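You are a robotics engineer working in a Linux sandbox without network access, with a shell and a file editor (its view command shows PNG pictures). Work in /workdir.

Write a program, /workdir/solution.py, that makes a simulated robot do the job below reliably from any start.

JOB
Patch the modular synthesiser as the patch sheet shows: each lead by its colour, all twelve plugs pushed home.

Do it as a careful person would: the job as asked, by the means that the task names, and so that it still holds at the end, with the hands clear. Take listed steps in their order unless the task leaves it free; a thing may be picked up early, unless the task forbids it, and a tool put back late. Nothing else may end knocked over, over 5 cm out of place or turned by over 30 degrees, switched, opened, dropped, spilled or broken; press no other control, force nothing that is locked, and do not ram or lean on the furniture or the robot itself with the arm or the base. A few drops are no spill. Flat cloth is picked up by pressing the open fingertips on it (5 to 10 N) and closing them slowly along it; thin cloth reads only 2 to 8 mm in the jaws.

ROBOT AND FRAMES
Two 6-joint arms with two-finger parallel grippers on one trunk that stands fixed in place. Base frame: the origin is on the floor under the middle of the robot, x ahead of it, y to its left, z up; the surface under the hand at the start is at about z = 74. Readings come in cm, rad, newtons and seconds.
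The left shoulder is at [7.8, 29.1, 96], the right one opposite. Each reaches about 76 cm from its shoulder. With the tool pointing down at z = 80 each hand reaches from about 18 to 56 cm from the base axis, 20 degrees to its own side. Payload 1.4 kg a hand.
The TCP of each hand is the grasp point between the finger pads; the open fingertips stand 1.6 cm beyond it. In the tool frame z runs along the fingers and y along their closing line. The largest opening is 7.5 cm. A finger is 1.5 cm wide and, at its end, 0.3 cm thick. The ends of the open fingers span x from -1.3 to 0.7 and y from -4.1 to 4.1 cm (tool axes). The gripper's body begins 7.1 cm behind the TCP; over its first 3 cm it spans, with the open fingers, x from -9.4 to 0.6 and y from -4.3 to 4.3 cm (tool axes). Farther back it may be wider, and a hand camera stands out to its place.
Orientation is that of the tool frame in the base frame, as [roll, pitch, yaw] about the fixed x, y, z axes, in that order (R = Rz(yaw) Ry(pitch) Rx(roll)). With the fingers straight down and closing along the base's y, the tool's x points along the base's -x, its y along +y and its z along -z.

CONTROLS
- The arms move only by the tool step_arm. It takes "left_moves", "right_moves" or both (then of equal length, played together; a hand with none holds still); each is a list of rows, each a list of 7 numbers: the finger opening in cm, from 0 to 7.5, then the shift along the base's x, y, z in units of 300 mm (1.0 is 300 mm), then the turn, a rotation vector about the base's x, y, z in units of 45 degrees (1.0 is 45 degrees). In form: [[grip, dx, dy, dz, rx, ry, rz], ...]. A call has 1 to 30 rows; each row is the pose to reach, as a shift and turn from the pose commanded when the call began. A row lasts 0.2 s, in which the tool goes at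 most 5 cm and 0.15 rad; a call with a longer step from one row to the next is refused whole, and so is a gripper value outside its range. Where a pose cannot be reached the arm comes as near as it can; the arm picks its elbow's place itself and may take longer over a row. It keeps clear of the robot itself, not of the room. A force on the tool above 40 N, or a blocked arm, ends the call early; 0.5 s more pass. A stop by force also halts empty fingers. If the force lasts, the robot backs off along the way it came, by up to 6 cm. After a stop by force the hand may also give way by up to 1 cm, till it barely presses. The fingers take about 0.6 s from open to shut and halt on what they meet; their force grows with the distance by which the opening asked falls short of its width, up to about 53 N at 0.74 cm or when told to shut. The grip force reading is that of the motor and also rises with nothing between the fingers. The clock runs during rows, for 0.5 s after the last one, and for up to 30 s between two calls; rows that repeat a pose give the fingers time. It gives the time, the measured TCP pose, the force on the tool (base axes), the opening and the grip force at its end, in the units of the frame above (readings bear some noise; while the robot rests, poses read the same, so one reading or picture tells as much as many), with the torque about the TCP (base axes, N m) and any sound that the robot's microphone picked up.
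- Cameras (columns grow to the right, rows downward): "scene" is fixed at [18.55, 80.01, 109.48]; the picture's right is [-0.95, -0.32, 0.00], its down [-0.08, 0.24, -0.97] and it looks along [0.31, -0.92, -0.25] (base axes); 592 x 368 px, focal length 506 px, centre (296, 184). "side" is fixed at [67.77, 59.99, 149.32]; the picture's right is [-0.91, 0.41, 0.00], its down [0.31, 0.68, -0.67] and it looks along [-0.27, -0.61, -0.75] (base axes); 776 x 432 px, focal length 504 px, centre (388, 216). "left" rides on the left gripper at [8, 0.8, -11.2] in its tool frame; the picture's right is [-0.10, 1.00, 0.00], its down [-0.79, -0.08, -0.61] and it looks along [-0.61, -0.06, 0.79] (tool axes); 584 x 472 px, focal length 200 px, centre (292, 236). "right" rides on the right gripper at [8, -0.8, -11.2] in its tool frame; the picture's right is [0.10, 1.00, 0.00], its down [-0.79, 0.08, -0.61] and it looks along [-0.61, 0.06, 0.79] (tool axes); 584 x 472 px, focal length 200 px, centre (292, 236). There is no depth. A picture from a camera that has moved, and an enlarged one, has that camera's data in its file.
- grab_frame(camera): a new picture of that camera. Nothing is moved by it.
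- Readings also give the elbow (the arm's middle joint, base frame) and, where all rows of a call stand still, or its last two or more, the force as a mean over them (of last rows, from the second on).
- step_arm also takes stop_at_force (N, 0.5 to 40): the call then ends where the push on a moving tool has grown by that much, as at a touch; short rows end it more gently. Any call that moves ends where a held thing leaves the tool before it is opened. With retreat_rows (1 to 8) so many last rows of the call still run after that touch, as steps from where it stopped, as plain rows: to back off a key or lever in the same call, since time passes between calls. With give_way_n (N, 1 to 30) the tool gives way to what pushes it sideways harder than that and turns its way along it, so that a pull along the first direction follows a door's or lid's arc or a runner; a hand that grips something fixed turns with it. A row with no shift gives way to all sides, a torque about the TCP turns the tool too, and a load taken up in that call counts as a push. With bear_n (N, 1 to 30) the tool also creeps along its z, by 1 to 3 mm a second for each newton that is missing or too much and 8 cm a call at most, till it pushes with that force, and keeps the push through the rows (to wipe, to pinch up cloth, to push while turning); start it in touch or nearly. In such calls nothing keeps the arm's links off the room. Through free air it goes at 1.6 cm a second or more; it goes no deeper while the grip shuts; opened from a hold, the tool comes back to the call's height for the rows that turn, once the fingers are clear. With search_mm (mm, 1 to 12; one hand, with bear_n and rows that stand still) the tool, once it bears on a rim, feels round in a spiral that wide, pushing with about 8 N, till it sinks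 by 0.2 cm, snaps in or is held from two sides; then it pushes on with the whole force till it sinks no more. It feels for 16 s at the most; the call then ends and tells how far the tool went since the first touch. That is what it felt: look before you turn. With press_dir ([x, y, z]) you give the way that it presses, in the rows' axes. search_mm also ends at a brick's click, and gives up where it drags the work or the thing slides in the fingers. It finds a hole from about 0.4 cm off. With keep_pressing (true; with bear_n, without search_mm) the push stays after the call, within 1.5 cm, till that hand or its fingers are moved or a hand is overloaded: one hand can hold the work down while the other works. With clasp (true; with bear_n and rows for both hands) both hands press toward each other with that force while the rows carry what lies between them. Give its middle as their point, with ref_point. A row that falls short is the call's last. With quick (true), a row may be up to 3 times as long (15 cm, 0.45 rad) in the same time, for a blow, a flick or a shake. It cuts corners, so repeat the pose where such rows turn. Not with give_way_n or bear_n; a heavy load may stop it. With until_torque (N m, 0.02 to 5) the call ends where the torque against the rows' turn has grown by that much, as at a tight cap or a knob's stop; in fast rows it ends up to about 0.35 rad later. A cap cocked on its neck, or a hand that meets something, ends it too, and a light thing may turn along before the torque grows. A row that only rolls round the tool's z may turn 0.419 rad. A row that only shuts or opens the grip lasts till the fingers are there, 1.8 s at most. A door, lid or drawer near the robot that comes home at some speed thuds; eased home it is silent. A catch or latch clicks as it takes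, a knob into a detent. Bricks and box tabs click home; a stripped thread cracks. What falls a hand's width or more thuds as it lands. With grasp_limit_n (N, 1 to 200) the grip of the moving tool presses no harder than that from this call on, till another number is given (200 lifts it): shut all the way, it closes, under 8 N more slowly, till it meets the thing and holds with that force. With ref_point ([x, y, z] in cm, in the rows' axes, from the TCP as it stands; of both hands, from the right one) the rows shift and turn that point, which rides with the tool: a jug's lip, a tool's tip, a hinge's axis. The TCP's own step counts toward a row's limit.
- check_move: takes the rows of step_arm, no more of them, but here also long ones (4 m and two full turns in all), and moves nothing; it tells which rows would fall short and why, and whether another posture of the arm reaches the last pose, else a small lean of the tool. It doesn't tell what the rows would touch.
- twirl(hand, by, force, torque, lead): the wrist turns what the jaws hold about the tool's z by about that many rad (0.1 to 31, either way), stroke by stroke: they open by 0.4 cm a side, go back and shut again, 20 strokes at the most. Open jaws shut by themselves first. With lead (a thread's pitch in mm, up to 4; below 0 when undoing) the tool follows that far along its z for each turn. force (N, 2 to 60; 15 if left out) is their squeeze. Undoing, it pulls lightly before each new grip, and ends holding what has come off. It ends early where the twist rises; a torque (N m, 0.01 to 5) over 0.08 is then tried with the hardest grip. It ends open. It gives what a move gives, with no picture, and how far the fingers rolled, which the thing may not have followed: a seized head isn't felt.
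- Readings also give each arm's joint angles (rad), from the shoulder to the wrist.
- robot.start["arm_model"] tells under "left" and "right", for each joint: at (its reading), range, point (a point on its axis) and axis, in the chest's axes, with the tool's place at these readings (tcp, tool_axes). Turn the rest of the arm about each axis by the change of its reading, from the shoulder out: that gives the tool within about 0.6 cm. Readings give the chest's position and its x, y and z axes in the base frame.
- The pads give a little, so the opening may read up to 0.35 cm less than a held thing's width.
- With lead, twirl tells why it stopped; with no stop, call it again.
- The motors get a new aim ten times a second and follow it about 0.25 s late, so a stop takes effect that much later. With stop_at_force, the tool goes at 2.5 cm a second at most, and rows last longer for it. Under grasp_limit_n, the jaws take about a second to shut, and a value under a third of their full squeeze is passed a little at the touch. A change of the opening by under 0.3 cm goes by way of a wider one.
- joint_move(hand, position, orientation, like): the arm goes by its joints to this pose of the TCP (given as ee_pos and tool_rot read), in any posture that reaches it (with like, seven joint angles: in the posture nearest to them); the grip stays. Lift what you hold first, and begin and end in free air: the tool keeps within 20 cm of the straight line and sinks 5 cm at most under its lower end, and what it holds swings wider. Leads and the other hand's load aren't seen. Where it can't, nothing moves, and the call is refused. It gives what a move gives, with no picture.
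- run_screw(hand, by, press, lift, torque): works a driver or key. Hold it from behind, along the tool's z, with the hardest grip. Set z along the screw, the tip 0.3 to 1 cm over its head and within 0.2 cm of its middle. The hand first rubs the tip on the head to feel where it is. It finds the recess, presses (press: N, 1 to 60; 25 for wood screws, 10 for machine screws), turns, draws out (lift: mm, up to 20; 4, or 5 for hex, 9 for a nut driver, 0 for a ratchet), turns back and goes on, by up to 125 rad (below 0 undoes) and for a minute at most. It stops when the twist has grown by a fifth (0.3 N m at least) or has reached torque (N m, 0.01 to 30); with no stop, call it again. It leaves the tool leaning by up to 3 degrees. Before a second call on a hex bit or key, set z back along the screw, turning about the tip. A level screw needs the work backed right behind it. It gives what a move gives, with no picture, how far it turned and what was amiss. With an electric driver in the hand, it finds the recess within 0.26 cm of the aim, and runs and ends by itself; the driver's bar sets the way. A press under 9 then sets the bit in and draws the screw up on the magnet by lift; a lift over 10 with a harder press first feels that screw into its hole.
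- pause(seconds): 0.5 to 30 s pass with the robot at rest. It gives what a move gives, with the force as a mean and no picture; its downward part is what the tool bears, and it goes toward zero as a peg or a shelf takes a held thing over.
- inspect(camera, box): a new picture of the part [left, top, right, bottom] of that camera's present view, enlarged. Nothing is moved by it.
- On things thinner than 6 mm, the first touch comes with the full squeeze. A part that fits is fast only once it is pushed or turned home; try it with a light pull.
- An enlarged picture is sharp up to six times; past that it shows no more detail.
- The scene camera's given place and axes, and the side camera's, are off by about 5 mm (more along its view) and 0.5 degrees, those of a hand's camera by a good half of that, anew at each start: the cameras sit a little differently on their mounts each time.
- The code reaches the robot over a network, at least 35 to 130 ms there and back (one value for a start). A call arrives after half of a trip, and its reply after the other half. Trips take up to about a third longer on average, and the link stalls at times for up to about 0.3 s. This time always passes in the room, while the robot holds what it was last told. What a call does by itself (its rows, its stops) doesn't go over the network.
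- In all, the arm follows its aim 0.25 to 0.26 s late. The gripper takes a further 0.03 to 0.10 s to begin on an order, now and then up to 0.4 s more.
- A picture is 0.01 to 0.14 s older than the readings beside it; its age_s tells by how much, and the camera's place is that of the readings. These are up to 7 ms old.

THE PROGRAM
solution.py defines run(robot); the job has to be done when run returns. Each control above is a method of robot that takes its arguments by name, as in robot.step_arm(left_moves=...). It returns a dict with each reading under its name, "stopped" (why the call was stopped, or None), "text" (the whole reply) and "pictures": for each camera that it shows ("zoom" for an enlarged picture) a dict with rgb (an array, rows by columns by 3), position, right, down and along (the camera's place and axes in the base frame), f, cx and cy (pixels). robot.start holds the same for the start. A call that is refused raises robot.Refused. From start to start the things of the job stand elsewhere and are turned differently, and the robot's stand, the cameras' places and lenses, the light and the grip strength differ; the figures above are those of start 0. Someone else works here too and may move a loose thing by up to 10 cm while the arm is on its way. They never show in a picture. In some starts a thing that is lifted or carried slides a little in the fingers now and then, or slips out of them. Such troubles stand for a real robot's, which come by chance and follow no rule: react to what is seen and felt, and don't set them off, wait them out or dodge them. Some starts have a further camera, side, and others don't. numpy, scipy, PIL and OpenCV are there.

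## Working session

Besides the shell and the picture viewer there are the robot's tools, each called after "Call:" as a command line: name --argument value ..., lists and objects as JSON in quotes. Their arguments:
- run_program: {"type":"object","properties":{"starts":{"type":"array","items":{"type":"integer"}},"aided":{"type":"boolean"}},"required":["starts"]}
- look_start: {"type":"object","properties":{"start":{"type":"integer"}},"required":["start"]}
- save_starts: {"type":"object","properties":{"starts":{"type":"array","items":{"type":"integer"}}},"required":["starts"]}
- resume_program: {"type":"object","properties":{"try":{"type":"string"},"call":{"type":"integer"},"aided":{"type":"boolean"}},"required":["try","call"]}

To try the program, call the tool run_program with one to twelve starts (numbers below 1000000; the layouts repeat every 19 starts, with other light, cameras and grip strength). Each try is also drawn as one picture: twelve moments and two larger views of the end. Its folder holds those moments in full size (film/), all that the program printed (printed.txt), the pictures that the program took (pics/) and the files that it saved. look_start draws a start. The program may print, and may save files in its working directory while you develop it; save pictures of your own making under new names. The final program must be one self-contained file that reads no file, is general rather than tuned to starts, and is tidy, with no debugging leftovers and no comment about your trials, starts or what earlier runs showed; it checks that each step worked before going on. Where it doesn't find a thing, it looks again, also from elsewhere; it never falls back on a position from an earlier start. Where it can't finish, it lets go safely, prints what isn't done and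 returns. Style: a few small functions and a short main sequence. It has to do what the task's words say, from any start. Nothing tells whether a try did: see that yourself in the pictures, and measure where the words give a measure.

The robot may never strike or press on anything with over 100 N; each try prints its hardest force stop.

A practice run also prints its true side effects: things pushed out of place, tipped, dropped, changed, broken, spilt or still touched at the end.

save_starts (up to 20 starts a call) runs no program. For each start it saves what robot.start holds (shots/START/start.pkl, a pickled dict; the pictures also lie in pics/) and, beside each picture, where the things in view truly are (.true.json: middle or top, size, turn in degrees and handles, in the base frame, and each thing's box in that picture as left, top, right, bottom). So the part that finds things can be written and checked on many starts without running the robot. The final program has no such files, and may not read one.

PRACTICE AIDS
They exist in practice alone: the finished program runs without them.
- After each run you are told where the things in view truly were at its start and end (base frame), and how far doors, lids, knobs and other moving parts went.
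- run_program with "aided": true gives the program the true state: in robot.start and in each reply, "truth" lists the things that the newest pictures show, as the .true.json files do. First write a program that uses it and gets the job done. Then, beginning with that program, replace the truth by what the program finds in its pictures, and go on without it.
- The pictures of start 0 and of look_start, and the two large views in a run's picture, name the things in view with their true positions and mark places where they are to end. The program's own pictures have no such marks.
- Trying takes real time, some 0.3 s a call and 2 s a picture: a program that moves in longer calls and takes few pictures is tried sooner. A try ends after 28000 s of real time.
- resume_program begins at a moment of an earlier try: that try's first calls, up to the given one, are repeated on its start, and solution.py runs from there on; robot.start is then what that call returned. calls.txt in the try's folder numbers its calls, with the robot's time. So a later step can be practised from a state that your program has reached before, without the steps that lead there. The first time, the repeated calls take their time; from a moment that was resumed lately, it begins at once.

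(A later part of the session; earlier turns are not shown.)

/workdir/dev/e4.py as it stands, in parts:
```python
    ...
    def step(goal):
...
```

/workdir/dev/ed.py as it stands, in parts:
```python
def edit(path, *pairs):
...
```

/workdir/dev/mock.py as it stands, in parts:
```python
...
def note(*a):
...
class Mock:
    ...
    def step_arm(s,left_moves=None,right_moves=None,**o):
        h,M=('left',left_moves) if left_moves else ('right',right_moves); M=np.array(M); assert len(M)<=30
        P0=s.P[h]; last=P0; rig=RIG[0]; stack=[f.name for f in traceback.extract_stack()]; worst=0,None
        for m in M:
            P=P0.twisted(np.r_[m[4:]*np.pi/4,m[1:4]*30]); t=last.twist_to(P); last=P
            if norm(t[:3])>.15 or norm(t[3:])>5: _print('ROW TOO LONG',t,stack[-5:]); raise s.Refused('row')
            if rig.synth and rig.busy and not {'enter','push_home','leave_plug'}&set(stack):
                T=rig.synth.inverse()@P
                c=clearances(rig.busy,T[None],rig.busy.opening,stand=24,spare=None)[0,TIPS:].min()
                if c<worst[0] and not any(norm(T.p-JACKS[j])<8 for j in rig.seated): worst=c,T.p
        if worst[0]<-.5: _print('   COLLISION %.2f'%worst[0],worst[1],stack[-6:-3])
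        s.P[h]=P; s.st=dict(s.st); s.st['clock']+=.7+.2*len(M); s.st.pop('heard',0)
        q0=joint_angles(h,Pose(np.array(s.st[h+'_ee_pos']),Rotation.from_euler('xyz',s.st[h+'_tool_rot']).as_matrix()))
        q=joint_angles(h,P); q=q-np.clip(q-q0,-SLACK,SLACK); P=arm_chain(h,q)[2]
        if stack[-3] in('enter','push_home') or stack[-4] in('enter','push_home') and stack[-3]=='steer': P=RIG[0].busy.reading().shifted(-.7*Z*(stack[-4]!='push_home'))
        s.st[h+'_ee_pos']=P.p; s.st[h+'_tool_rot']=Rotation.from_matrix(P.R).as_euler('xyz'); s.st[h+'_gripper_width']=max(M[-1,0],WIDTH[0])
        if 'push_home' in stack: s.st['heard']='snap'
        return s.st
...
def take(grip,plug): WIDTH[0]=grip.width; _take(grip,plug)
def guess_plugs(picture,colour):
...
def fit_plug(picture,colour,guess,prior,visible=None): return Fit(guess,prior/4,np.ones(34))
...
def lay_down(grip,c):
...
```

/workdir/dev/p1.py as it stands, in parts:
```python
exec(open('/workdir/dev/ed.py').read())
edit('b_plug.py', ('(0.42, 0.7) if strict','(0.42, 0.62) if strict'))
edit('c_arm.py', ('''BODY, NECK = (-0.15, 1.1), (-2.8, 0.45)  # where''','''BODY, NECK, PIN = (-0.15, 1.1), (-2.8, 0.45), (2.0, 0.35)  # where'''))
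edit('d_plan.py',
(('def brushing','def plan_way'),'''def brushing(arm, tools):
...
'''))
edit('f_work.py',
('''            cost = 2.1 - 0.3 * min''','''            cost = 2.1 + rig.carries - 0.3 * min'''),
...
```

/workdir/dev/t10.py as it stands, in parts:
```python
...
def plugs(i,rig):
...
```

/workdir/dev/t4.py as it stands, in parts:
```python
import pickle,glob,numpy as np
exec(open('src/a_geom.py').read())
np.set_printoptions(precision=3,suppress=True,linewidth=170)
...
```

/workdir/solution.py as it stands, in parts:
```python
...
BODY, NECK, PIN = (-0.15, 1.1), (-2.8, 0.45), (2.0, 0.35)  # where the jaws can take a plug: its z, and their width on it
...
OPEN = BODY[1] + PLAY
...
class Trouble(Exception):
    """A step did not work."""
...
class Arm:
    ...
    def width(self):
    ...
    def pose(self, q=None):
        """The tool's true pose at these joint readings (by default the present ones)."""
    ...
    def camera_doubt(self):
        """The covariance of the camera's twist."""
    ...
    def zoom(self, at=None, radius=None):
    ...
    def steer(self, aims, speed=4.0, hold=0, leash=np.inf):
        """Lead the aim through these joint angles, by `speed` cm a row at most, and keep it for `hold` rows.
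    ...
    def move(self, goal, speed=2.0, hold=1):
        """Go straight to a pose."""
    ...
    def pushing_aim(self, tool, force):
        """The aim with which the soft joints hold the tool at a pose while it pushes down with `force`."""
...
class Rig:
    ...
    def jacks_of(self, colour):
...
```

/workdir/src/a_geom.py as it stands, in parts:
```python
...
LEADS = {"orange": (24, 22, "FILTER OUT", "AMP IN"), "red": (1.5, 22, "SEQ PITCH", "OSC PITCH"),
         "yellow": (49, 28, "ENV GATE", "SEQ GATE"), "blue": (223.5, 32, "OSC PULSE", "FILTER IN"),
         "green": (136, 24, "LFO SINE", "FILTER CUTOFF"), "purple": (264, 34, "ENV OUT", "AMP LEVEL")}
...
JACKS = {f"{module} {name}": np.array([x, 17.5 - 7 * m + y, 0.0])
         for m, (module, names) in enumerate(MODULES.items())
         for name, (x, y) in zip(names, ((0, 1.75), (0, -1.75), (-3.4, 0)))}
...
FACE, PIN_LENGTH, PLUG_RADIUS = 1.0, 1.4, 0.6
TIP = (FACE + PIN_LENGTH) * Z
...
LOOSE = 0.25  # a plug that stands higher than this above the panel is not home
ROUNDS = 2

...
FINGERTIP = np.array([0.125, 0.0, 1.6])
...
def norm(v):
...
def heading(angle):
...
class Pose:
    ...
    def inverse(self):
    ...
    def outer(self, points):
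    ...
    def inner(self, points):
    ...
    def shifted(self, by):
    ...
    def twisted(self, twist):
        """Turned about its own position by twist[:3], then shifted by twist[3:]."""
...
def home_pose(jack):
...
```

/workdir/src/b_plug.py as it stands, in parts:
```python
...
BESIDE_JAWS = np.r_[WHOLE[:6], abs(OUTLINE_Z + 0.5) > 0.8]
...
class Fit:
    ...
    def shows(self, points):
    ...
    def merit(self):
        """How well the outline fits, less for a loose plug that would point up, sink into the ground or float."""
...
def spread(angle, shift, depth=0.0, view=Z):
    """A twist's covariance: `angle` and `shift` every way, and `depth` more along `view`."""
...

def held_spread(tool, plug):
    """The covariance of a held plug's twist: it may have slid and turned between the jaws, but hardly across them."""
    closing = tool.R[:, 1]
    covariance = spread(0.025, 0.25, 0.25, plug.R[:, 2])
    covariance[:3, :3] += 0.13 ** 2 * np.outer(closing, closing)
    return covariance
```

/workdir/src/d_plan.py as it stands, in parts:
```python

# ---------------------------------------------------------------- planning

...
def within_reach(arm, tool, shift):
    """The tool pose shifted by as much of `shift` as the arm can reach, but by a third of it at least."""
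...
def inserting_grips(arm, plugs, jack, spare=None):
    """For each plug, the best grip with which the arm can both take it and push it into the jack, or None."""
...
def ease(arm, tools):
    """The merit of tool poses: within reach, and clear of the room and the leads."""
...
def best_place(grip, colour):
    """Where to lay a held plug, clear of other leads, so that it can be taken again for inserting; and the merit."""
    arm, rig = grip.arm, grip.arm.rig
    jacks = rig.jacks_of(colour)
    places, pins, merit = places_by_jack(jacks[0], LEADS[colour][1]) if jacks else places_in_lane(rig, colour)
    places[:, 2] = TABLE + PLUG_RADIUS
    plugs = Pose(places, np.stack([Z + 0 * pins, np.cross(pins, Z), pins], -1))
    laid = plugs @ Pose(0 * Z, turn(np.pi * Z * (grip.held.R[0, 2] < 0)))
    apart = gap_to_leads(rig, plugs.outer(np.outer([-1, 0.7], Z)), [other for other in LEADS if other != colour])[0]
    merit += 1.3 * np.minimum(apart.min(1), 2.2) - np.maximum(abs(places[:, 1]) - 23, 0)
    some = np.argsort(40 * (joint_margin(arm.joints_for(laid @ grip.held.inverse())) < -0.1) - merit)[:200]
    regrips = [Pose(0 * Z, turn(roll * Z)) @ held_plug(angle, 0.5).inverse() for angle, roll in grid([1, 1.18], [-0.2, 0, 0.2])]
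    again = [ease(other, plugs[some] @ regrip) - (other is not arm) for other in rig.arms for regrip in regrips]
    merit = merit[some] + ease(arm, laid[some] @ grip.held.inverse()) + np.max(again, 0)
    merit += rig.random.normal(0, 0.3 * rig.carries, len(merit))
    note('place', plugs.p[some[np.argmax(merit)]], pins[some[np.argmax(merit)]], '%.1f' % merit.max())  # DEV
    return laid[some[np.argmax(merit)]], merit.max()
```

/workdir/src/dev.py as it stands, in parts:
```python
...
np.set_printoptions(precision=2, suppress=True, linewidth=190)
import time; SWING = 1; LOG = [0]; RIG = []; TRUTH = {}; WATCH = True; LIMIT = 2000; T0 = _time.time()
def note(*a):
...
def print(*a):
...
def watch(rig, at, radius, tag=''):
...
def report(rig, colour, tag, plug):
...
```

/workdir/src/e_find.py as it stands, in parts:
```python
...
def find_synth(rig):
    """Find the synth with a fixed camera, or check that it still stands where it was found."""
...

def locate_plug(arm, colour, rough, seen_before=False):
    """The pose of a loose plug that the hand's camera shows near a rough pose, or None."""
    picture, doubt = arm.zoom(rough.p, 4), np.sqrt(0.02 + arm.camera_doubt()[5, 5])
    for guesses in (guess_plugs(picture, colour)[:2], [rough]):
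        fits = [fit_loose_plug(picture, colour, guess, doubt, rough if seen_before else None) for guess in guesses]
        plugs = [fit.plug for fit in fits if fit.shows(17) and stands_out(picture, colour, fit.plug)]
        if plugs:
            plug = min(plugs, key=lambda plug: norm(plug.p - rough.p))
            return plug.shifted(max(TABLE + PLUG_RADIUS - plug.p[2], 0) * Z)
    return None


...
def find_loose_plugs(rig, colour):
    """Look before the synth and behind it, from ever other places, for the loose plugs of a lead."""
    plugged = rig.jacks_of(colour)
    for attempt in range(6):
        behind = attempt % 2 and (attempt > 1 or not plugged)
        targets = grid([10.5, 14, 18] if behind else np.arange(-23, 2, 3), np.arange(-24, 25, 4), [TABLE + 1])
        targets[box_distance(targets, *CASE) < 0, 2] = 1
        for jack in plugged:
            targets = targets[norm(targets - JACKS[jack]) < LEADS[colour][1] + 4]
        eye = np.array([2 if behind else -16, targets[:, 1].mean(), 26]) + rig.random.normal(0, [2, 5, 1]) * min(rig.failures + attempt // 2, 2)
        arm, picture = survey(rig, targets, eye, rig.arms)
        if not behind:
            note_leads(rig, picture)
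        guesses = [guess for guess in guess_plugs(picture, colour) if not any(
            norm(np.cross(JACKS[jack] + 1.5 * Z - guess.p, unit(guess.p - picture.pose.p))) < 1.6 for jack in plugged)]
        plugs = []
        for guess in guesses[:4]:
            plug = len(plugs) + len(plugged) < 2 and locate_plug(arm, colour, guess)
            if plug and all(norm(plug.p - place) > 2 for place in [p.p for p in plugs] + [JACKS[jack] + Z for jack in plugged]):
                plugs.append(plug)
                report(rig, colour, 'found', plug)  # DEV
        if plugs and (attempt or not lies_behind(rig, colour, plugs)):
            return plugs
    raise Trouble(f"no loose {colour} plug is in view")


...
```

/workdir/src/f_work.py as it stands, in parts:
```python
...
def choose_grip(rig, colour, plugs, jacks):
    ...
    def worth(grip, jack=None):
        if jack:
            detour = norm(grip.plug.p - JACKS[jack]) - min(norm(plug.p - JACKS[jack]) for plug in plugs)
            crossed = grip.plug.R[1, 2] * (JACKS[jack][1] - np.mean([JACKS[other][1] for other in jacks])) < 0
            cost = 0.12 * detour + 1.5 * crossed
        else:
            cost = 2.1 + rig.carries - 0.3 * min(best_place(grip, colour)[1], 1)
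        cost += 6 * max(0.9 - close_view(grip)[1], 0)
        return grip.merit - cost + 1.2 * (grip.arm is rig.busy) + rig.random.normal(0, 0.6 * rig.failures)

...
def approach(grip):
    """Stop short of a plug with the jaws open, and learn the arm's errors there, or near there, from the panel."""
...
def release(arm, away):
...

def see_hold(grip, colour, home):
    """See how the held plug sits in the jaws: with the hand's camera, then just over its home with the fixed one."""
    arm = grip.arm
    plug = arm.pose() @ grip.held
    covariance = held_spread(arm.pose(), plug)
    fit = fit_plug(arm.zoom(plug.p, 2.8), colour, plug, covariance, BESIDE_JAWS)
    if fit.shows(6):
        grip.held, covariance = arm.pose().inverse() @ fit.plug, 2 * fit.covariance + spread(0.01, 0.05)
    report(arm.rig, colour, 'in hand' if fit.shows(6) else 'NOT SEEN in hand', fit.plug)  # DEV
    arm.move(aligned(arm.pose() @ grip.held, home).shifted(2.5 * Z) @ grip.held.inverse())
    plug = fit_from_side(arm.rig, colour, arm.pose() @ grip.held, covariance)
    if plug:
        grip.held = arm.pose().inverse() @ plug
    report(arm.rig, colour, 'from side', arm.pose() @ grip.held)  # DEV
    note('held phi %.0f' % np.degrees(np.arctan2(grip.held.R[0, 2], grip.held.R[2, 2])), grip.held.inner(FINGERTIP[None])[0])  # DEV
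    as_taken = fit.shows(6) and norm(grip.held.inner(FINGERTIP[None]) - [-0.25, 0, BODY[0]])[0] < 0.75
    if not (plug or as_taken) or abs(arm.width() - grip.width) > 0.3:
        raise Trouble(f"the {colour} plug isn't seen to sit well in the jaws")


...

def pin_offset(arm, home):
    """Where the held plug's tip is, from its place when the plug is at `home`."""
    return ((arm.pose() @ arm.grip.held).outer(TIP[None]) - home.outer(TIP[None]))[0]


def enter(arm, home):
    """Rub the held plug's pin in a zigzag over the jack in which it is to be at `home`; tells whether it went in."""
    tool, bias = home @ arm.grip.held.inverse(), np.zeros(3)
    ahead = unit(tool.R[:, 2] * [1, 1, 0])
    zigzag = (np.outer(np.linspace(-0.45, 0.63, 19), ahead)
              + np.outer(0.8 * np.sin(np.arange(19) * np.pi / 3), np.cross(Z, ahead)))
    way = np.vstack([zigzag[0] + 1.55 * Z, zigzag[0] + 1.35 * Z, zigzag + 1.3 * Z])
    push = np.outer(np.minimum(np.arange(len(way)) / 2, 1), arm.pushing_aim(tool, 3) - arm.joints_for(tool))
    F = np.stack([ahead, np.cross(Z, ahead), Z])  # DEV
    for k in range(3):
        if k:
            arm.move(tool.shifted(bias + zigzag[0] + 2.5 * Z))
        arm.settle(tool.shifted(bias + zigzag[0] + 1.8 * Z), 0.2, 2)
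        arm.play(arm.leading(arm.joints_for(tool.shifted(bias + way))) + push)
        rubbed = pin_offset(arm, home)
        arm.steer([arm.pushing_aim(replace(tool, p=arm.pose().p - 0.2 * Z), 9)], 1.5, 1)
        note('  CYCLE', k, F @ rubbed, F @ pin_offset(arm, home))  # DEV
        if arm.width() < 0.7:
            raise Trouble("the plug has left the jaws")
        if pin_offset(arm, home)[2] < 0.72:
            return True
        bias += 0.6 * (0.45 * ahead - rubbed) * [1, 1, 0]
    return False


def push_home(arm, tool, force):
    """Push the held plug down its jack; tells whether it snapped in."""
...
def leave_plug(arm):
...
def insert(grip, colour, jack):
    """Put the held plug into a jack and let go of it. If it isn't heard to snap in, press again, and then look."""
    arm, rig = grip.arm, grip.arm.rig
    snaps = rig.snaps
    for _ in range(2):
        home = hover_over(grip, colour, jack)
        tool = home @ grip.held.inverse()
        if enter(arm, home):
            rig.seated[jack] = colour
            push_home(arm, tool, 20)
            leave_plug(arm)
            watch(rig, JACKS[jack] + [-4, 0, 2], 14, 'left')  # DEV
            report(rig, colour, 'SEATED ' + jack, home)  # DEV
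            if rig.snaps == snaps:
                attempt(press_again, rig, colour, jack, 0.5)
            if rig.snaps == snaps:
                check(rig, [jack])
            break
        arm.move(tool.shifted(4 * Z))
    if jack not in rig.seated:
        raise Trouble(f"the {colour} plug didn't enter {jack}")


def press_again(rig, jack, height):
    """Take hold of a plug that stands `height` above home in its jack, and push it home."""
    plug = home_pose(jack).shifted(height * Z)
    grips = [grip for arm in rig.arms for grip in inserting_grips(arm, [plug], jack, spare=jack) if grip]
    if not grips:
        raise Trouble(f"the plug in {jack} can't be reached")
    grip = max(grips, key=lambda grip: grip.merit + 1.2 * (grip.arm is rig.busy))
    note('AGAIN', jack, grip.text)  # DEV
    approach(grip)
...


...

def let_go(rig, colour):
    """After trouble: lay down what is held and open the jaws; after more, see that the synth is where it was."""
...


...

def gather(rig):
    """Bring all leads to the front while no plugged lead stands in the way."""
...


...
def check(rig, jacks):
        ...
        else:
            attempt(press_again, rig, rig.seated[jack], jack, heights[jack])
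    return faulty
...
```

```bash
cd /workdir; cat > /tmp/e.py <<'EOF'
exec(open('/workdir/dev/ed.py').read())
edit('a_geom.py',('ROUNDS = 2','ROUNDS = 3'))
edit('b_plug.py',
 (('def held_spread',''),'''def held_spread(tool, plug):
    """The covariance of a held plug's twist: it may have slid and turned between the jaws, but hardly across them."""
    closing = tool.R[:, 1]
    covariance = spread(0.025, 0.25, 0.25, plug.R[:, 2])
    covariance[:3, :3] += 0.13 ** 2 * np.outer(closing, closing)
    return covariance


def fit_held_plug(picture, colour, tool, plug):
    """Fit a held plug as it was taken and as its cable may have turned it since, and keep the better fit."""
    guesses = (plug.twisted(np.r_[angle * tool.R[:, 1], 0, 0, 0]) for angle in (0.03, 0.22))
    fits = (fit_plug(picture, colour, guess, held_spread(tool, plug), BESIDE_JAWS) for guess in guesses)
    return max(fits, key=lambda fit: fit.fitting.sum() + fit.fitting[:6].sum())
'''))
edit('d_plan.py',
 ('''    merit = merit[some] + ease(arm, laid[some] @ grip.held.inverse()) + np.max(again, 0)
''','''    merit = merit[some] + ease(arm, laid[some] @ grip.held.inverse()) + np.max(again, 0).clip(-7)
'''))
edit('e_find.py',
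 ('''def locate_plug(''','''def without_plugged(rig, picture, colour):
    """The picture with a lead's plugged plugs painted grey, so that they aren't taken for loose ones."""
    rgb, ring = picture.rgb.copy(), heading(np.arange(12) * np.pi / 6)
    hull = np.vstack([radius * ring + height * Z for radius, height in ((0.8, 0), (0.8, 2.3), (0.45, 3.5))])
    for jack in rig.jacks_of(colour):
        pixels = picture.pixels(JACKS[jack] + hull)
        if pixels.min() > -1e4:
            cv2.fillConvexPoly(rgb, cv2.convexHull(np.int32(pixels)), (128, 128, 128))
    return replace(picture, rgb=rgb)


def locate_plug('''),
 ('''    picture, doubt = arm.zoom(rough.p, 4), np.sqrt(0.02 + arm.camera_doubt()[5, 5])
''','''    picture, doubt = without_plugged(arm.rig, arm.zoom(rough.p, 4), colour), np.sqrt(0.02 + arm.camera_doubt()[5, 5])
'''),
 (('''        guesses = [guess for guess in guess_plugs(picture, colour) if not any(''','''                plugs.append(plug)'''),
 '''        plugs = []
        for guess in guess_plugs(without_plugged(rig, picture, colour), colour)[:4]:
            plug = len(plugs) + len(plugged) < 2 and locate_plug(arm, colour, guess)
            if plug and all(norm(plug.p - other.p) > 2 for other in plugs):
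'''))
edit('f_work.py',
 ('rig.random.normal(0, 0.6 * rig.failures)','rig.random.normal(0, 0.6 * min(rig.failures, 3))'),
 (('def see_hold','    report(arm.rig, colour, \'in hand\''),'''def see_hold(grip, colour, home):
    """See how the held plug sits in the jaws: with the hand's camera, then just over its home with the fixed one."""
    arm = grip.arm
    plug = arm.pose() @ grip.held
    fit, covariance = fit_held_plug(arm.zoom(plug.p, 2.8), colour, arm.pose(), plug), held_spread(arm.pose(), plug)
    if fit.shows(6):
        grip.held, covariance = arm.pose().inverse() @ fit.plug, 2 * fit.covariance + spread(0.01, 0.05)
'''),
 (('    as_taken = fit.shows(6)','        raise Trouble(f"the {colour} plug isn\'t seen to sit'),
 '''    as_taken = norm(grip.held.inner(FINGERTIP[None])[0] - [-0.25, 0, BODY[0]]) < 0.75
    if sum([fit.shows(6), bool(plug), as_taken]) < 2 or abs(arm.width() - grip.width) > 0.3:
'''),
 ('attempt(press_again, rig, colour, jack, 0.5)','attempt(press_again, rig, jack, 0.5)'),
 ('attempt(press_again, rig, rig.seated[jack], jack, heights[jack])','attempt(press_again, rig, jack, heights[jack])'),
 (('def press_again','# ------------------------------------------------------'),'''def take_in_jack(rig, jack, height):
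    """Take hold of a plug that stands `height` above home in its jack; gives the grip."""
    plug = home_pose(jack).shifted(height * Z)
    grips = [grip for arm in rig.arms for grip in inserting_grips(arm, [plug], jack, spare=jack) if grip]
    if not grips:
        raise Trouble(f"the plug in {jack} can't be reached")
    grip = max(grips, key=lambda grip: grip.merit + 1.2 * (grip.arm is rig.busy))
    note('AGAIN', jack, grip.text)  # DEV
    approach(grip)
    take(grip, plug)
    grip.arm.grip = None
    return grip


def press_again(rig, jack, height):
    arm = take_in_jack(rig, jack, height).arm
    push_home(arm, arm.pose().shifted(-height * Z), 28)
    leave_plug(arm)


def pull_out(rig, jack):
    """Pull a plug out of its jack, no harder than it needs; gives the grip."""
    grip = take_in_jack(rig, jack, 0)
    arm, tool = grip.arm, grip.arm.pose()
    for force in range(6, 27, 4):
        arm.steer([arm.pushing_aim(tool.shifted(0.5 * Z), -force)], speed=3, hold=1)
        note('  pulled', force, (arm.pose() @ grip.held).p - JACKS[jack] - Z, arm.width(), rig.state[arm.hand + '_ft_force'])  # DEV
        if pin_offset(arm, grip.plug)[2] > PIN_LENGTH + 0.3 and arm.width() > 0.7:
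            del rig.seated[jack]
            arm.grip = grip
            arm.move(within_reach(arm, tool, 6 * Z))
            return grip
    raise Trouble(f"the plug doesn't come out of {jack}")


'''),
 ('''def pin_offset(arm, home):
    """Where the held plug's tip is, from its place when the plug is at `home`."""
    return ((arm.pose() @ arm.grip.held).outer(TIP[None]) - home.outer(TIP[None]))[0]
''','''def pin_offset(grip, home):
    """Where the held plug's tip is, from its place when the plug is at `home`."""
    return ((grip.arm.pose() @ grip.held).outer(TIP[None]) - home.outer(TIP[None]))[0]
'''),
 ('pin_offset(arm, grip.plug)','pin_offset(grip, grip.plug)'),('pin_offset(arm, home)','pin_offset(grip, home)'),
 ('def enter(arm, home):','def enter(grip, home):'),('if enter(arm, home):','if enter(grip, home):'),
 ('    tool, bias = home @ arm.grip.held.inverse(), np.zeros(3)','    arm, tool, bias = grip.arm, home @ grip.held.inverse(), np.zeros(3)'),
 (('def let_go','def gather'),'''def start_afresh(rig, colour):
    """Pull a lead's only plugged end out again and lay the whole lead out, which frees it and undoes its loops."""
    lay_down(pull_out(rig, rig.jacks_of(colour)[0]), colour)


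def let_go(rig):
    """After trouble: lay down what is held and open the jaws; after more, see that the synth is where it was."""
    arm = rig.busy
    if arm and arm.grip and arm.width() > 0.2:
        with suppress(Trouble, rig.robot.Refused):
            lay_down(arm.grip, rig.colour)
    if arm and arm.opening < OPEN:
        with suppress(Trouble, rig.robot.Refused):
            release(arm, 3 * Z - 3 * arm.pose().R[:, 2])
    if rig.failures % 3 == 2:
        with suppress(Trouble, rig.robot.Refused):
            find_synth(rig)


def attempt(step, rig, *arguments):
    """What a step gives, or None if it ran into trouble."""
    try:
        result = step(rig, *arguments)
        rig.failures = 0
        return result
    except (Trouble, rig.robot.Refused) as trouble:
        print(f"Trouble: {trouble}")
        watch(rig, np.array([-6, 0, 0]), 25, 'trouble')  # DEV
        rig.failures += 1
        let_go(rig)
        return None


def persist(step, rig, colour):
    """Repeat a step on a lead till it is done. If its second plug won't go in, the lead is started afresh."""
    rig.colour, rig.failures, rig.carries, stalls = colour, 0, 0, 0
    for _ in range(16):
        plugged = rig.jacks_of(colour)
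        if FORCE and len(plugged) == 1 and colour in FORCE: FORCE.remove(colour); stalls = 4  # DEV
        note('=====', 'AFRESH' if plugged and stalls == 4 else step.__name__, colour, len(plugged))  # DEV
        if attempt(start_afresh if plugged and stalls == 4 else step, rig, colour) or stalls == 8:
            break
        stalls = stalls + 1 if rig.jacks_of(colour) == plugged else 0


'''))
edit('dev.py',('SWING = 1;','FORCE = [];'))
EOF
python3 /tmp/e.py; cat > dev/e12.py <<'EOF'
LIMIT = 1700
FORCE = list(LEADS)
EOF
bash dev/b.sh dev/x.py; python3 dev/undef.py solution.py; echo; sed -i "s/        if 'push_home' in stack: s.st\['heard'\]='snap'/        if 'push_home' in stack: s.st['heard']='snap'/" dev/mock.py; (python3 dev/mock.py dev/e12.py 16 2>&1 | grep -v COLLISION > /tmp/a0 & python3 dev/mock.py 2 2>&1 | grep -v COLLISION > /tmp/a1; wait); cat /tmp/a0 /tmp/a1 | cut -c1-160 | head -30
```

```text
undefined set() unused {'__init__', '__matmul__', 'run', '__getitem__', '_'}

#### layout 16
930 All twelve plugs are home.
cpu 52 clock 930
#### layout 2
559 All twelve plugs are home.
cpu 40 clock 559
```

```bash
cd /workdir; ls; wc -l src/*.py; cat dev/b.sh dev/x.py dev/e12.py; cat src/dev.py
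```

```text
__pycache__
dev
notes.txt
old
pics
runs
shots
solution.py
src
start0
view
  183 src/a_geom.py
  196 src/b_pic.py
  194 src/b_plug.py
  267 src/c_arm.py
  316 src/d_plan.py
   50 src/dev.py
  171 src/e_find.py
  377 src/f_work.py
 1754 total
#!/bin/bash
# build an experiment: library + dev helpers + experiment
cd /workdir; cat src/[a-y]_*.py src/dev.py "$@" > solution.py; python3 -m py_compile solution.py
LIMIT = 1300
LIMIT = 1700
FORCE = list(LEADS)

import pickle, time as _time
np.set_printoptions(precision=2, suppress=True, linewidth=190)
import time; FORCE = []; LOG = [0]; RIG = []; TRUTH = {}; WATCH = True; LIMIT = 2000; T0 = _time.time()
def note(*a):
    with open('notes.txt', 'a') as f: _print('%6.1f' % (RIG[0].state['clock'] if RIG else 0), *a, file=f)
_print = print
def print(*a):
    note('PRINT', *a); _print('%.0f' % (RIG[0].state['clock'] if RIG else 0), *a, flush=True)
def dump(d):
    with open('log.pkl', 'ab') as f: pickle.dump(d, f)
def tapped(reply):
    TRUTH['now'] = reply.get('truth') or []
    if 'heard' in reply: note('HEARD in picture', reply['heard'])
    return reply
def keep(cam, picture):
    if not RIG: return
    rig = RIG[0]; n = LOG[0]; LOG[0] += 1
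    d = dict(kind='pic', n=n, cam=cam, tag=TRUTH.pop('tag', ''), rgb=cv2.imencode('.png', picture.rgb)[1], p=picture.pose.p, R=picture.pose.R, f=picture.f, centre=picture.centre, white=picture.white, truth=TRUTH.get('now'), clock=rig.state['clock'], seated=dict(rig.seated))
    for arm in rig.arms:
        if arm.hand == cam or (arm is rig.busy and cam not in HANDS):
            if rig.synth: d.update(hand=arm.hand, tool=(arm.pose().p, arm.pose().R), read=(arm.reading().p, arm.reading().R), opening=arm.opening, errors=arm.errors.copy(), doubt=arm.doubt.copy())
    if rig.synth: d.update(synth=(rig.synth.p, rig.synth.R))
    dump(d); note('pic', n, cam, d['tag'], 'real %d' % (_time.time() - T0))
def relog(picture, tag):
    if RIG: dump(dict(kind='re', n=LOG[0] - 1, tag=tag, p=picture.pose.p, R=picture.pose.R, white=picture.white))
    if tag == 'UNLOCATED': note(tag)
def fitlog(picture, colour, guess, prior, fit):
    plug = fit.plug
    if RIG: dump(dict(kind='fit', n=LOG[0] - 1, f=picture.f, colour=colour, guess=(guess.p, guess.R), prior=prior, plug=(plug.p, plug.R), cov=fit.covariance, ok=fit.fitting > .4))
    note('  fit' if prior is not None else '  best', colour, '%.1f %.1f' % (fit.fitting[:6].sum(), fit.fitting.sum()), plug.p, plug.R[:, 2])
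def watch(rig, at, radius, tag=''):
    if not WATCH or not rig.fixed: return
    TRUTH['tag'] = tag
    cam, v = rig.fixed
    if 'side' in rig.robot.start['pictures'] and radius > 5:
        cam = 'side'; v = Picture.of(rig.robot.start['pictures'][cam]); v.pose = rig.synth.inverse() @ v.pose
    rig.photograph(cam, v, np.array(at, float), radius)
def report(rig, colour, tag, plug):
    T = [(rig.synth.inner(np.array([t['centre']]))[0], t.get('tilt')) for t in TRUTH.get('now') or [] if t['name'] == colour + ' plug']
    t = min(T, key=lambda t: norm(t[0] - plug.p), default=None)
    note(tag, colour, plug.p, plug.R[:, 2], *(('| err', plug.p - t[0], 'tilt %.0f/%s' % (np.degrees(np.arccos(min(1, abs(plug.R[2, 2])))), t[1])) if t else ()))
def played(arm, n):
    s = arm.rig.state
    if s['clock'] > LIMIT: raise SystemExit
    if s['stopped']: note('STOP', s['stopped'][:150])
    if 'heard' in s: note('HEARD', s['heard'])
    off = (arm.aim - arm.joints()) / SLACK
    if abs(off).max() > 2.5: note('  lag', off.round(1), s[arm.hand + '_ft_force'])
    dump(dict(kind='move', clock=s['clock'], hand=arm.hand, n=n, aim=arm.aim, q=arm.joints(), F=s[arm.hand + '_ft_force'], width=arm.width(), text=s['text'][:300] if s['stopped'] else ''))
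```

```bash
cd /workdir; cat src/f_work.py
```

```text
# ---------------------------------------------------------------- handling plugs

def choose_grip(rig, colour, plugs, jacks):
    """The best grip on one of the plugs, and which of the jacks it goes to; none if it is first laid down elsewhere."""
    def worth(grip, jack=None):
        if jack:
            detour = norm(grip.plug.p - JACKS[jack]) - min(norm(plug.p - JACKS[jack]) for plug in plugs)
            crossed = grip.plug.R[1, 2] * (JACKS[jack][1] - np.mean([JACKS[other][1] for other in jacks])) < 0
            cost = 0.12 * detour + 1.5 * crossed
        else:
            cost = 2.1 + rig.carries - 0.3 * min(best_place(grip, colour)[1], 1)
        cost += 6 * max(0.9 - close_view(grip)[1], 0)
        return grip.merit - cost + 1.2 * (grip.arm is rig.busy) + rig.random.normal(0, 0.6 * min(rig.failures, 3))

    choices = [(worth(grip, jack), grip, jack) for arm in rig.arms for jack in jacks
               for grip in inserting_grips(arm, plugs, jack) if grip]
    if max((merit for merit, _, _ in choices), default=0) < 3.8 or rig.failures > 1:
        choices += [(worth(grip), grip, None) for arm in rig.arms for plug in plugs for grip in carrying_grips(arm, plug)]
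    for merit, grip, jack in sorted(choices, key=lambda c: -c[0])[:3]: note('  choice %.1f' % merit, grip.text, jack, grip.plug.p)  # DEV
    if not choices:
        raise Trouble(f"the {colour} plug can't be gripped where it lies")
    return max(choices, key=lambda choice: choice[0])[1:]


def approach(grip):
    """Stop short of a plug with the jaws open, and learn the arm's errors there, or near there, from the panel."""
    arm = grip.arm
    if not arm.looks:
        survey(arm.rig, np.array(list(JACKS.values())) + Z, np.array([-14, grip.plug.p[1] / 2, 24]), [arm])
    arm.opening = grip.opening
    near, stand = close_view(grip)[0], stand_behind(grip.plug)
    note('closeview', close_view(grip)[1])  # DEV
    go(arm, near, stand=stand)
    if not arm.look()[1]:
        go(arm, panel_view(arm), stand=stand)
        arm.look()
        go(arm, near, stand=stand)


def take(grip, plug):
    """Close the jaws on a plug, whose pose may differ a little from the grip's. Tips that go low rest on the ground."""
    arm = grip.arm
    tool = aligned(grip.plug, plug) @ grip.plug.inverse() @ grip.tool
    tips = tool.outer(gripper_spheres(arm.hand, grip.opening)[:TIPS, :3])
    arm.settle(tool.shifted(1.5 * grip.back), 0.25, 3)
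    if (tips[:, 2] - ground_under(tips)).min() < 0.15:
        way = arm.joints_for(tool.shifted(np.outer([1.2, 0.9, 0.6, 0.3, 0, 0, 0, 0], grip.back)))
        push = np.outer([0, 0, 0, 0, 0.3, 0.65, 1, 1], arm.pushing_aim(tool, 3) - arm.joints_for(tool))
        arm.play(arm.leading(limited(way)) + push)
        note('settle', 'P', (tool.outer(FINGERTIP[None]) - arm.pose().outer(FINGERTIP[None]))[0], np.degrees(arm.pose().twist_to(tool)[:3]))  # DEV
    else:
        arm.settle(tool, 0.2, 2)
    width = arm.set_opening(0)
    note('width', width, (tool.outer(FINGERTIP[None]) - arm.pose().outer(FINGERTIP[None]))[0])  # DEV
    watch(arm.rig, plug.p, 7, 'took')  # DEV
    arm.grip = grip
    if not grip.width - 0.27 < width < BODY[1] + 0.27:
        release(arm, 4 * grip.back)
        raise Trouble("the jaws didn't close on the plug alone")


def release(arm, away):
    arm.set_opening(OPEN)
    arm.grip = None
    arm.move(within_reach(arm, arm.pose(), away))


def pick_up(rig, colour, plugs, jacks):
    """Lift one of a lead's loose plugs; gives the grip and the jack, as choose_grip does."""
    for leeway in (1, 1.7, 2.4):
        grip, jack = choose_grip(rig, colour, plugs, jacks)
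        approach(grip)
        plug = locate_plug(grip.arm, colour, grip.plug, seen_before=True)
        if not plug:
            break
        report(rig, colour, 'close', plug)  # DEV
        if norm(plug.p - grip.plug.p) < 1 + 0.8 * leeway and norm(plug.R[:, 2] - grip.plug.R[:, 2]) < 0.17 * leeway:
            take(grip, plug)
            grip.arm.move(within_reach(grip.arm, grip.arm.pose(), 4 * grip.back))
            return grip, jack
        plugs = [plug]
    raise Trouble(f"the {colour} plug isn't where it was seen")


def trail(arm, length, goal, pin):
    """Lift a whole lead clear of the synth, set its end down, and draw it out along `pin` toward the tool pose `goal`."""
    here, top = arm.pose(), length + 15
    rise = np.array([min(here.p[0], 12), here.p[1], top]) - here.p
    way = [here.shifted(share * rise) for share in (0.25, 0.5, 1)]
    way += [goal.shifted(height * Z - share * (length + 3) * pin)
            for share, height in ((1, top - goal.p[2]), (1, length + 2), (0.45, 0.8 * length), (0.1, 0.35 * length))]
    way = [tipped_to_reach(arm, tool) for tool in way[:3]] + [dangling(arm, tool) for tool in way[3:]]
    arm.follow(way[:4], speed=3, hold=10)
    watch(arm.rig, arm.pose().p - 15 * Z, 25, 'hang')  # DEV
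    arm.follow(way[4:], speed=2.5)
    watch(arm.rig, goal.p - 10 * pin, 25, 'trail')  # DEV


def tether(rig, colour):
    """For a lead with one plug in: the place and the length within which its other plug must stay."""
    return next(((JACKS[jack] + 3 * Z, LEADS[colour][1] - 2) for jack in rig.jacks_of(colour)), None)


def lay_down(grip, colour):
    """Lay the held plug where it can be taken again for inserting."""
    arm, limit, (place, merit) = grip.arm, tether(grip.arm.rig, colour), best_place(grip, colour)
    if merit < -15:
        raise Trouble(f"there is no place to lay the {colour} plug")
    tool = place @ grip.held.inverse()
    if not limit:
        trail(arm, LEADS[colour][1], tool, place.R[:, 2])
    go(arm, within_reach(arm, tool, 2.5 * Z), tether=limit)
    arm.settle(tool.shifted(0.1 * Z), 0.2, 2)
    release(arm, 5 * Z)
    watch(arm.rig, place.p, 20, 'laid')  # DEV


def see_hold(grip, colour, home):
    """See how the held plug sits in the jaws: with the hand's camera, then just over its home with the fixed one."""
    arm = grip.arm
    plug = arm.pose() @ grip.held
    fit, covariance = fit_held_plug(arm.zoom(plug.p, 2.8), colour, arm.pose(), plug), held_spread(arm.pose(), plug)
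    if fit.shows(6):
        grip.held, covariance = arm.pose().inverse() @ fit.plug, 2 * fit.covariance + spread(0.01, 0.05)
    report(arm.rig, colour, 'in hand' if fit.shows(6) else 'NOT SEEN in hand', fit.plug)  # DEV
    arm.move(aligned(arm.pose() @ grip.held, home).shifted(2.5 * Z) @ grip.held.inverse())
    plug = fit_from_side(arm.rig, colour, arm.pose() @ grip.held, covariance)
    if plug:
        grip.held = arm.pose().inverse() @ plug
    report(arm.rig, colour, 'from side', arm.pose() @ grip.held)  # DEV
    note('held phi %.0f' % np.degrees(np.arctan2(grip.held.R[0, 2], grip.held.R[2, 2])), grip.held.inner(FINGERTIP[None])[0])  # DEV
    as_taken = norm(grip.held.inner(FINGERTIP[None])[0] - [-0.25, 0, BODY[0]]) < 0.75
    if sum([fit.shows(6), bool(plug), as_taken]) < 2 or abs(arm.width() - grip.width) > 0.3:
        raise Trouble(f"the {colour} plug isn't seen to sit well in the jaws")


def hover_over(grip, colour, jack):
    """Carry the held plug over a jack; gives its pose when home."""
    arm, home = grip.arm, best_seat(grip.arm, grip.held, jack)[0]
    for height in (4, 8, 6):
        tool = home @ grip.held.inverse()
        go(arm, tool.shifted(max(4.5, height - arm.camera(tool).p[2]) * Z), tether=tether(arm.rig, colour))
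        if arm.look()[1]:
            see_hold(grip, colour, home)
            return leaned(grip, aligned(arm.pose() @ grip.held, home), jack)
    raise Trouble(f"{jack} isn't in view")


def leaned(grip, home, jack):
    """A held plug's pose in a jack, leaned about its tip as far as is needed to keep the hand off the table."""
    angles, tip = np.linspace(-0.28, 0.28, 15), Pose(TIP, np.eye(3))
    leans = Pose(0 * Z, turn(np.outer(angles, grip.held.R[1])))
    homes = home @ tip @ leans @ tip.inverse()
    gaps = clearances(grip.arm, homes @ grip.held.inverse(), spare=jack)[:, TIPS:].min(1)
    best = np.argmax(np.minimum(gaps, 0.5) - abs(angles))
    note('lean %.0f gap %.2f (%.2f)' % (np.degrees(angles[best]), gaps[best], gaps[7]))  # DEV
    if gaps[best] < -0.1:
        raise Trouble("the plug has turned in the jaws")
    return homes[best]


def pin_offset(grip, home):
    """Where the held plug's tip is, from its place when the plug is at `home`."""
    return ((grip.arm.pose() @ grip.held).outer(TIP[None]) - home.outer(TIP[None]))[0]


def enter(grip, home):
    """Rub the held plug's pin in a zigzag over the jack in which it is to be at `home`; tells whether it went in."""
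    arm, tool, bias = grip.arm, home @ grip.held.inverse(), np.zeros(3)
    ahead = unit(tool.R[:, 2] * [1, 1, 0])
    zigzag = (np.outer(np.linspace(-0.45, 0.63, 19), ahead)
              + np.outer(0.8 * np.sin(np.arange(19) * np.pi / 3), np.cross(Z, ahead)))
    way = np.vstack([zigzag[0] + 1.55 * Z, zigzag[0] + 1.35 * Z, zigzag + 1.3 * Z])
    push = np.outer(np.minimum(np.arange(len(way)) / 2, 1), arm.pushing_aim(tool, 3) - arm.joints_for(tool))
    F = np.stack([ahead, np.cross(Z, ahead), Z])  # DEV
    for k in range(3):
        if k:
            arm.move(tool.shifted(bias + zigzag[0] + 2.5 * Z))
        arm.settle(tool.shifted(bias + zigzag[0] + 1.8 * Z), 0.2, 2)
        arm.play(arm.leading(arm.joints_for(tool.shifted(bias + way))) + push)
        rubbed = pin_offset(grip, home)
        arm.steer([arm.pushing_aim(replace(tool, p=arm.pose().p - 0.2 * Z), 9)], 1.5, 1)
        note('  CYCLE', k, F @ rubbed, F @ pin_offset(grip, home))  # DEV
        if arm.width() < 0.7:
            raise Trouble("the plug has left the jaws")
        if pin_offset(grip, home)[2] < 0.72:
            return True
        bias += 0.6 * (0.45 * ahead - rubbed) * [1, 1, 0]
    return False


def push_home(arm, tool, force):
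    """Push the held plug down its jack; tells whether it snapped in."""
    snaps = arm.rig.snaps
    tool = replace(tool, p=np.r_[arm.pose().p[:2], tool.p[2] + 0.25])
    arm.steer([arm.pushing_aim(tool, force)], speed=3, hold=2)
    note('  pushed', arm.pose().p - tool.p + 0.25 * Z, arm.rig.state[arm.hand + '_ft_force'], arm.rig.snaps - snaps)  # DEV
    arm.steer([arm.pushing_aim(replace(tool, p=arm.pose().p), 1)])
    return arm.rig.snaps > snaps


def leave_plug(arm):
    release(arm, -6 * unit(arm.pose().R[:, 2] * [1, 1, 0.7]))


def insert(grip, colour, jack):
    """Put the held plug into a jack and let go of it. If it isn't heard to snap in, press again, and then look."""
    arm, rig = grip.arm, grip.arm.rig
    snaps = rig.snaps
    for _ in range(2):
        home = hover_over(grip, colour, jack)
        tool = home @ grip.held.inverse()
        if enter(grip, home):
            rig.seated[jack] = colour
            push_home(arm, tool, 20)
            leave_plug(arm)
            watch(rig, JACKS[jack] + [-4, 0, 2], 14, 'left')  # DEV
            report(rig, colour, 'SEATED ' + jack, home)  # DEV
            if rig.snaps == snaps:
                attempt(press_again, rig, jack, 0.5)
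            if rig.snaps == snaps:
                check(rig, [jack])
            break
        arm.move(tool.shifted(4 * Z))
    if jack not in rig.seated:
        raise Trouble(f"the {colour} plug didn't enter {jack}")


def take_in_jack(rig, jack, height):
    """Take hold of a plug that stands `height` above home in its jack; gives the grip."""
    plug = home_pose(jack).shifted(height * Z)
    grips = [grip for arm in rig.arms for grip in inserting_grips(arm, [plug], jack, spare=jack) if grip]
    if not grips:
        raise Trouble(f"the plug in {jack} can't be reached")
    grip = max(grips, key=lambda grip: grip.merit + 1.2 * (grip.arm is rig.busy))
    note('AGAIN', jack, grip.text)  # DEV
    approach(grip)
    take(grip, plug)
    grip.arm.grip = None
    return grip


def press_again(rig, jack, height):
    arm = take_in_jack(rig, jack, height).arm
    push_home(arm, arm.pose().shifted(-height * Z), 28)
    leave_plug(arm)


def pull_out(rig, jack):
    """Pull a plug out of its jack, no harder than it needs; gives the grip."""
    grip = take_in_jack(rig, jack, 0)
    arm, tool = grip.arm, grip.arm.pose()
    for force in range(6, 27, 4):
        arm.steer([arm.pushing_aim(tool.shifted(0.5 * Z), -force)], speed=3, hold=1)
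        note('  pulled', force, (arm.pose() @ grip.held).p - JACKS[jack] - Z, arm.width(), rig.state[arm.hand + '_ft_force'])  # DEV
        if pin_offset(grip, grip.plug)[2] > PIN_LENGTH + 0.3 and arm.width() > 0.7:
            del rig.seated[jack]
            arm.grip = grip
            arm.move(within_reach(arm, tool, 6 * Z))
            return grip
    raise Trouble(f"the plug doesn't come out of {jack}")


# ---------------------------------------------------------------- the job

def fetch(rig, colour):
    """Bring a lead to the synth's front if it lies behind; tells whether it was there already."""
    plugs = find_loose_plugs(rig, colour)
    if lies_behind(rig, colour, plugs):
        lay_down(pick_up(rig, colour, plugs, [])[0], colour)
    return not lies_behind(rig, colour, plugs)


def plug_in(rig, colour):
    """Plug in one more end of a lead, or lay it where that can be done; tells whether both ends are in."""
    plugs = find_loose_plugs(rig, colour)
    free = [jack for jack in LEADS[colour][2:] if jack not in rig.seated]
    grip, jack = pick_up(rig, colour, plugs, [] if lies_behind(rig, colour, plugs) else free)
    if jack:
        insert(grip, colour, jack)
    else:
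        lay_down(grip, colour)
    rig.carries = 0 if jack else rig.carries + 1
    return len(rig.jacks_of(colour)) == 2


def start_afresh(rig, colour):
    """Pull a lead's only plugged end out again and lay the whole lead out, which frees it and undoes its loops."""
    lay_down(pull_out(rig, rig.jacks_of(colour)[0]), colour)


def let_go(rig):
    """After trouble: lay down what is held and open the jaws; after more, see that the synth is where it was."""
    arm = rig.busy
    if arm and arm.grip and arm.width() > 0.2:
        with suppress(Trouble, rig.robot.Refused):
            lay_down(arm.grip, rig.colour)
    if arm and arm.opening < OPEN:
        with suppress(Trouble, rig.robot.Refused):
            release(arm, 3 * Z - 3 * arm.pose().R[:, 2])
    if rig.failures % 3 == 2:
        with suppress(Trouble, rig.robot.Refused):
            find_synth(rig)


def attempt(step, rig, *arguments):
    """What a step gives, or None if it ran into trouble."""
    try:
        result = step(rig, *arguments)
        rig.failures = 0
        return result
    except (Trouble, rig.robot.Refused) as trouble:
        print(f"Trouble: {trouble}")
        watch(rig, np.array([-6, 0, 0]), 25, 'trouble')  # DEV
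        rig.failures += 1
        let_go(rig)
        return None


def persist(step, rig, colour):
    """Repeat a step on a lead till it is done. If its second plug won't go in, the lead is started afresh."""
    rig.colour, rig.failures, rig.carries, stalls = colour, 0, 0, 0
    for _ in range(16):
        plugged = rig.jacks_of(colour)
        if FORCE and len(plugged) == 1 and colour in FORCE: FORCE.remove(colour); stalls = 4  # DEV
        note('=====', 'AFRESH' if plugged and stalls == 4 else step.__name__, colour, len(plugged))  # DEV
        if attempt(start_afresh if plugged and stalls == 4 else step, rig, colour) or stalls == 8:
            break
        stalls = stalls + 1 if rig.jacks_of(colour) == plugged else 0


def gather(rig):
    """Bring all leads to the front while no plugged lead stands in the way."""
    for colour in LEADS:
        if len(rig.lying[colour]) < 150:
            persist(fetch, rig, colour)


def patch(rig):
    for colour in LEADS:
        if len(rig.jacks_of(colour)) < 2:
            persist(plug_in, rig, colour)


def check(rig, jacks):
    """Look at the plugs in these jacks, and press on those that stand high; gives the jacks that were not in order."""
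    heights = plug_heights(rig, jacks)
    faulty = [jack for jack, height in heights.items() if height is None or height > LOOSE]
    for jack in faulty:
        if heights[jack] is None:
            del rig.seated[jack]
        else:
            attempt(press_again, rig, jack, heights[jack])
    return faulty


def run(robot):
    rig = Rig(robot)
    RIG.append(rig)  # DEV
    for arm in rig.arms:
        park(arm)
    if not any(find_synth(rig) for _ in range(3)):
        return print("Nothing is patched: the synthesiser isn't in view.")
    gather(rig)
    faulty = list(JACKS)
    for _ in range(ROUNDS):
        patch(rig)
        with suppress(Trouble, robot.Refused):
            faulty = [jack for _, _, *jacks in LEADS.values() for jack in jacks if jack not in rig.seated]
            faulty += check(rig, list(rig.seated))
        if not faulty:
            break
    if rig.busy:
        park(rig.busy)
    print("Not sure to be home: " + ", ".join(faulty) if faulty else "All twelve plugs are home.")
```

```bash
cd /workdir; bash dev/b.sh dev/e12.py; python3 dev/undef.py solution.py; cp -r src old/src_024
```

```text
undefined set() unused {'__init__', '_', '__matmul__', 'run', '__getitem__'}
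```

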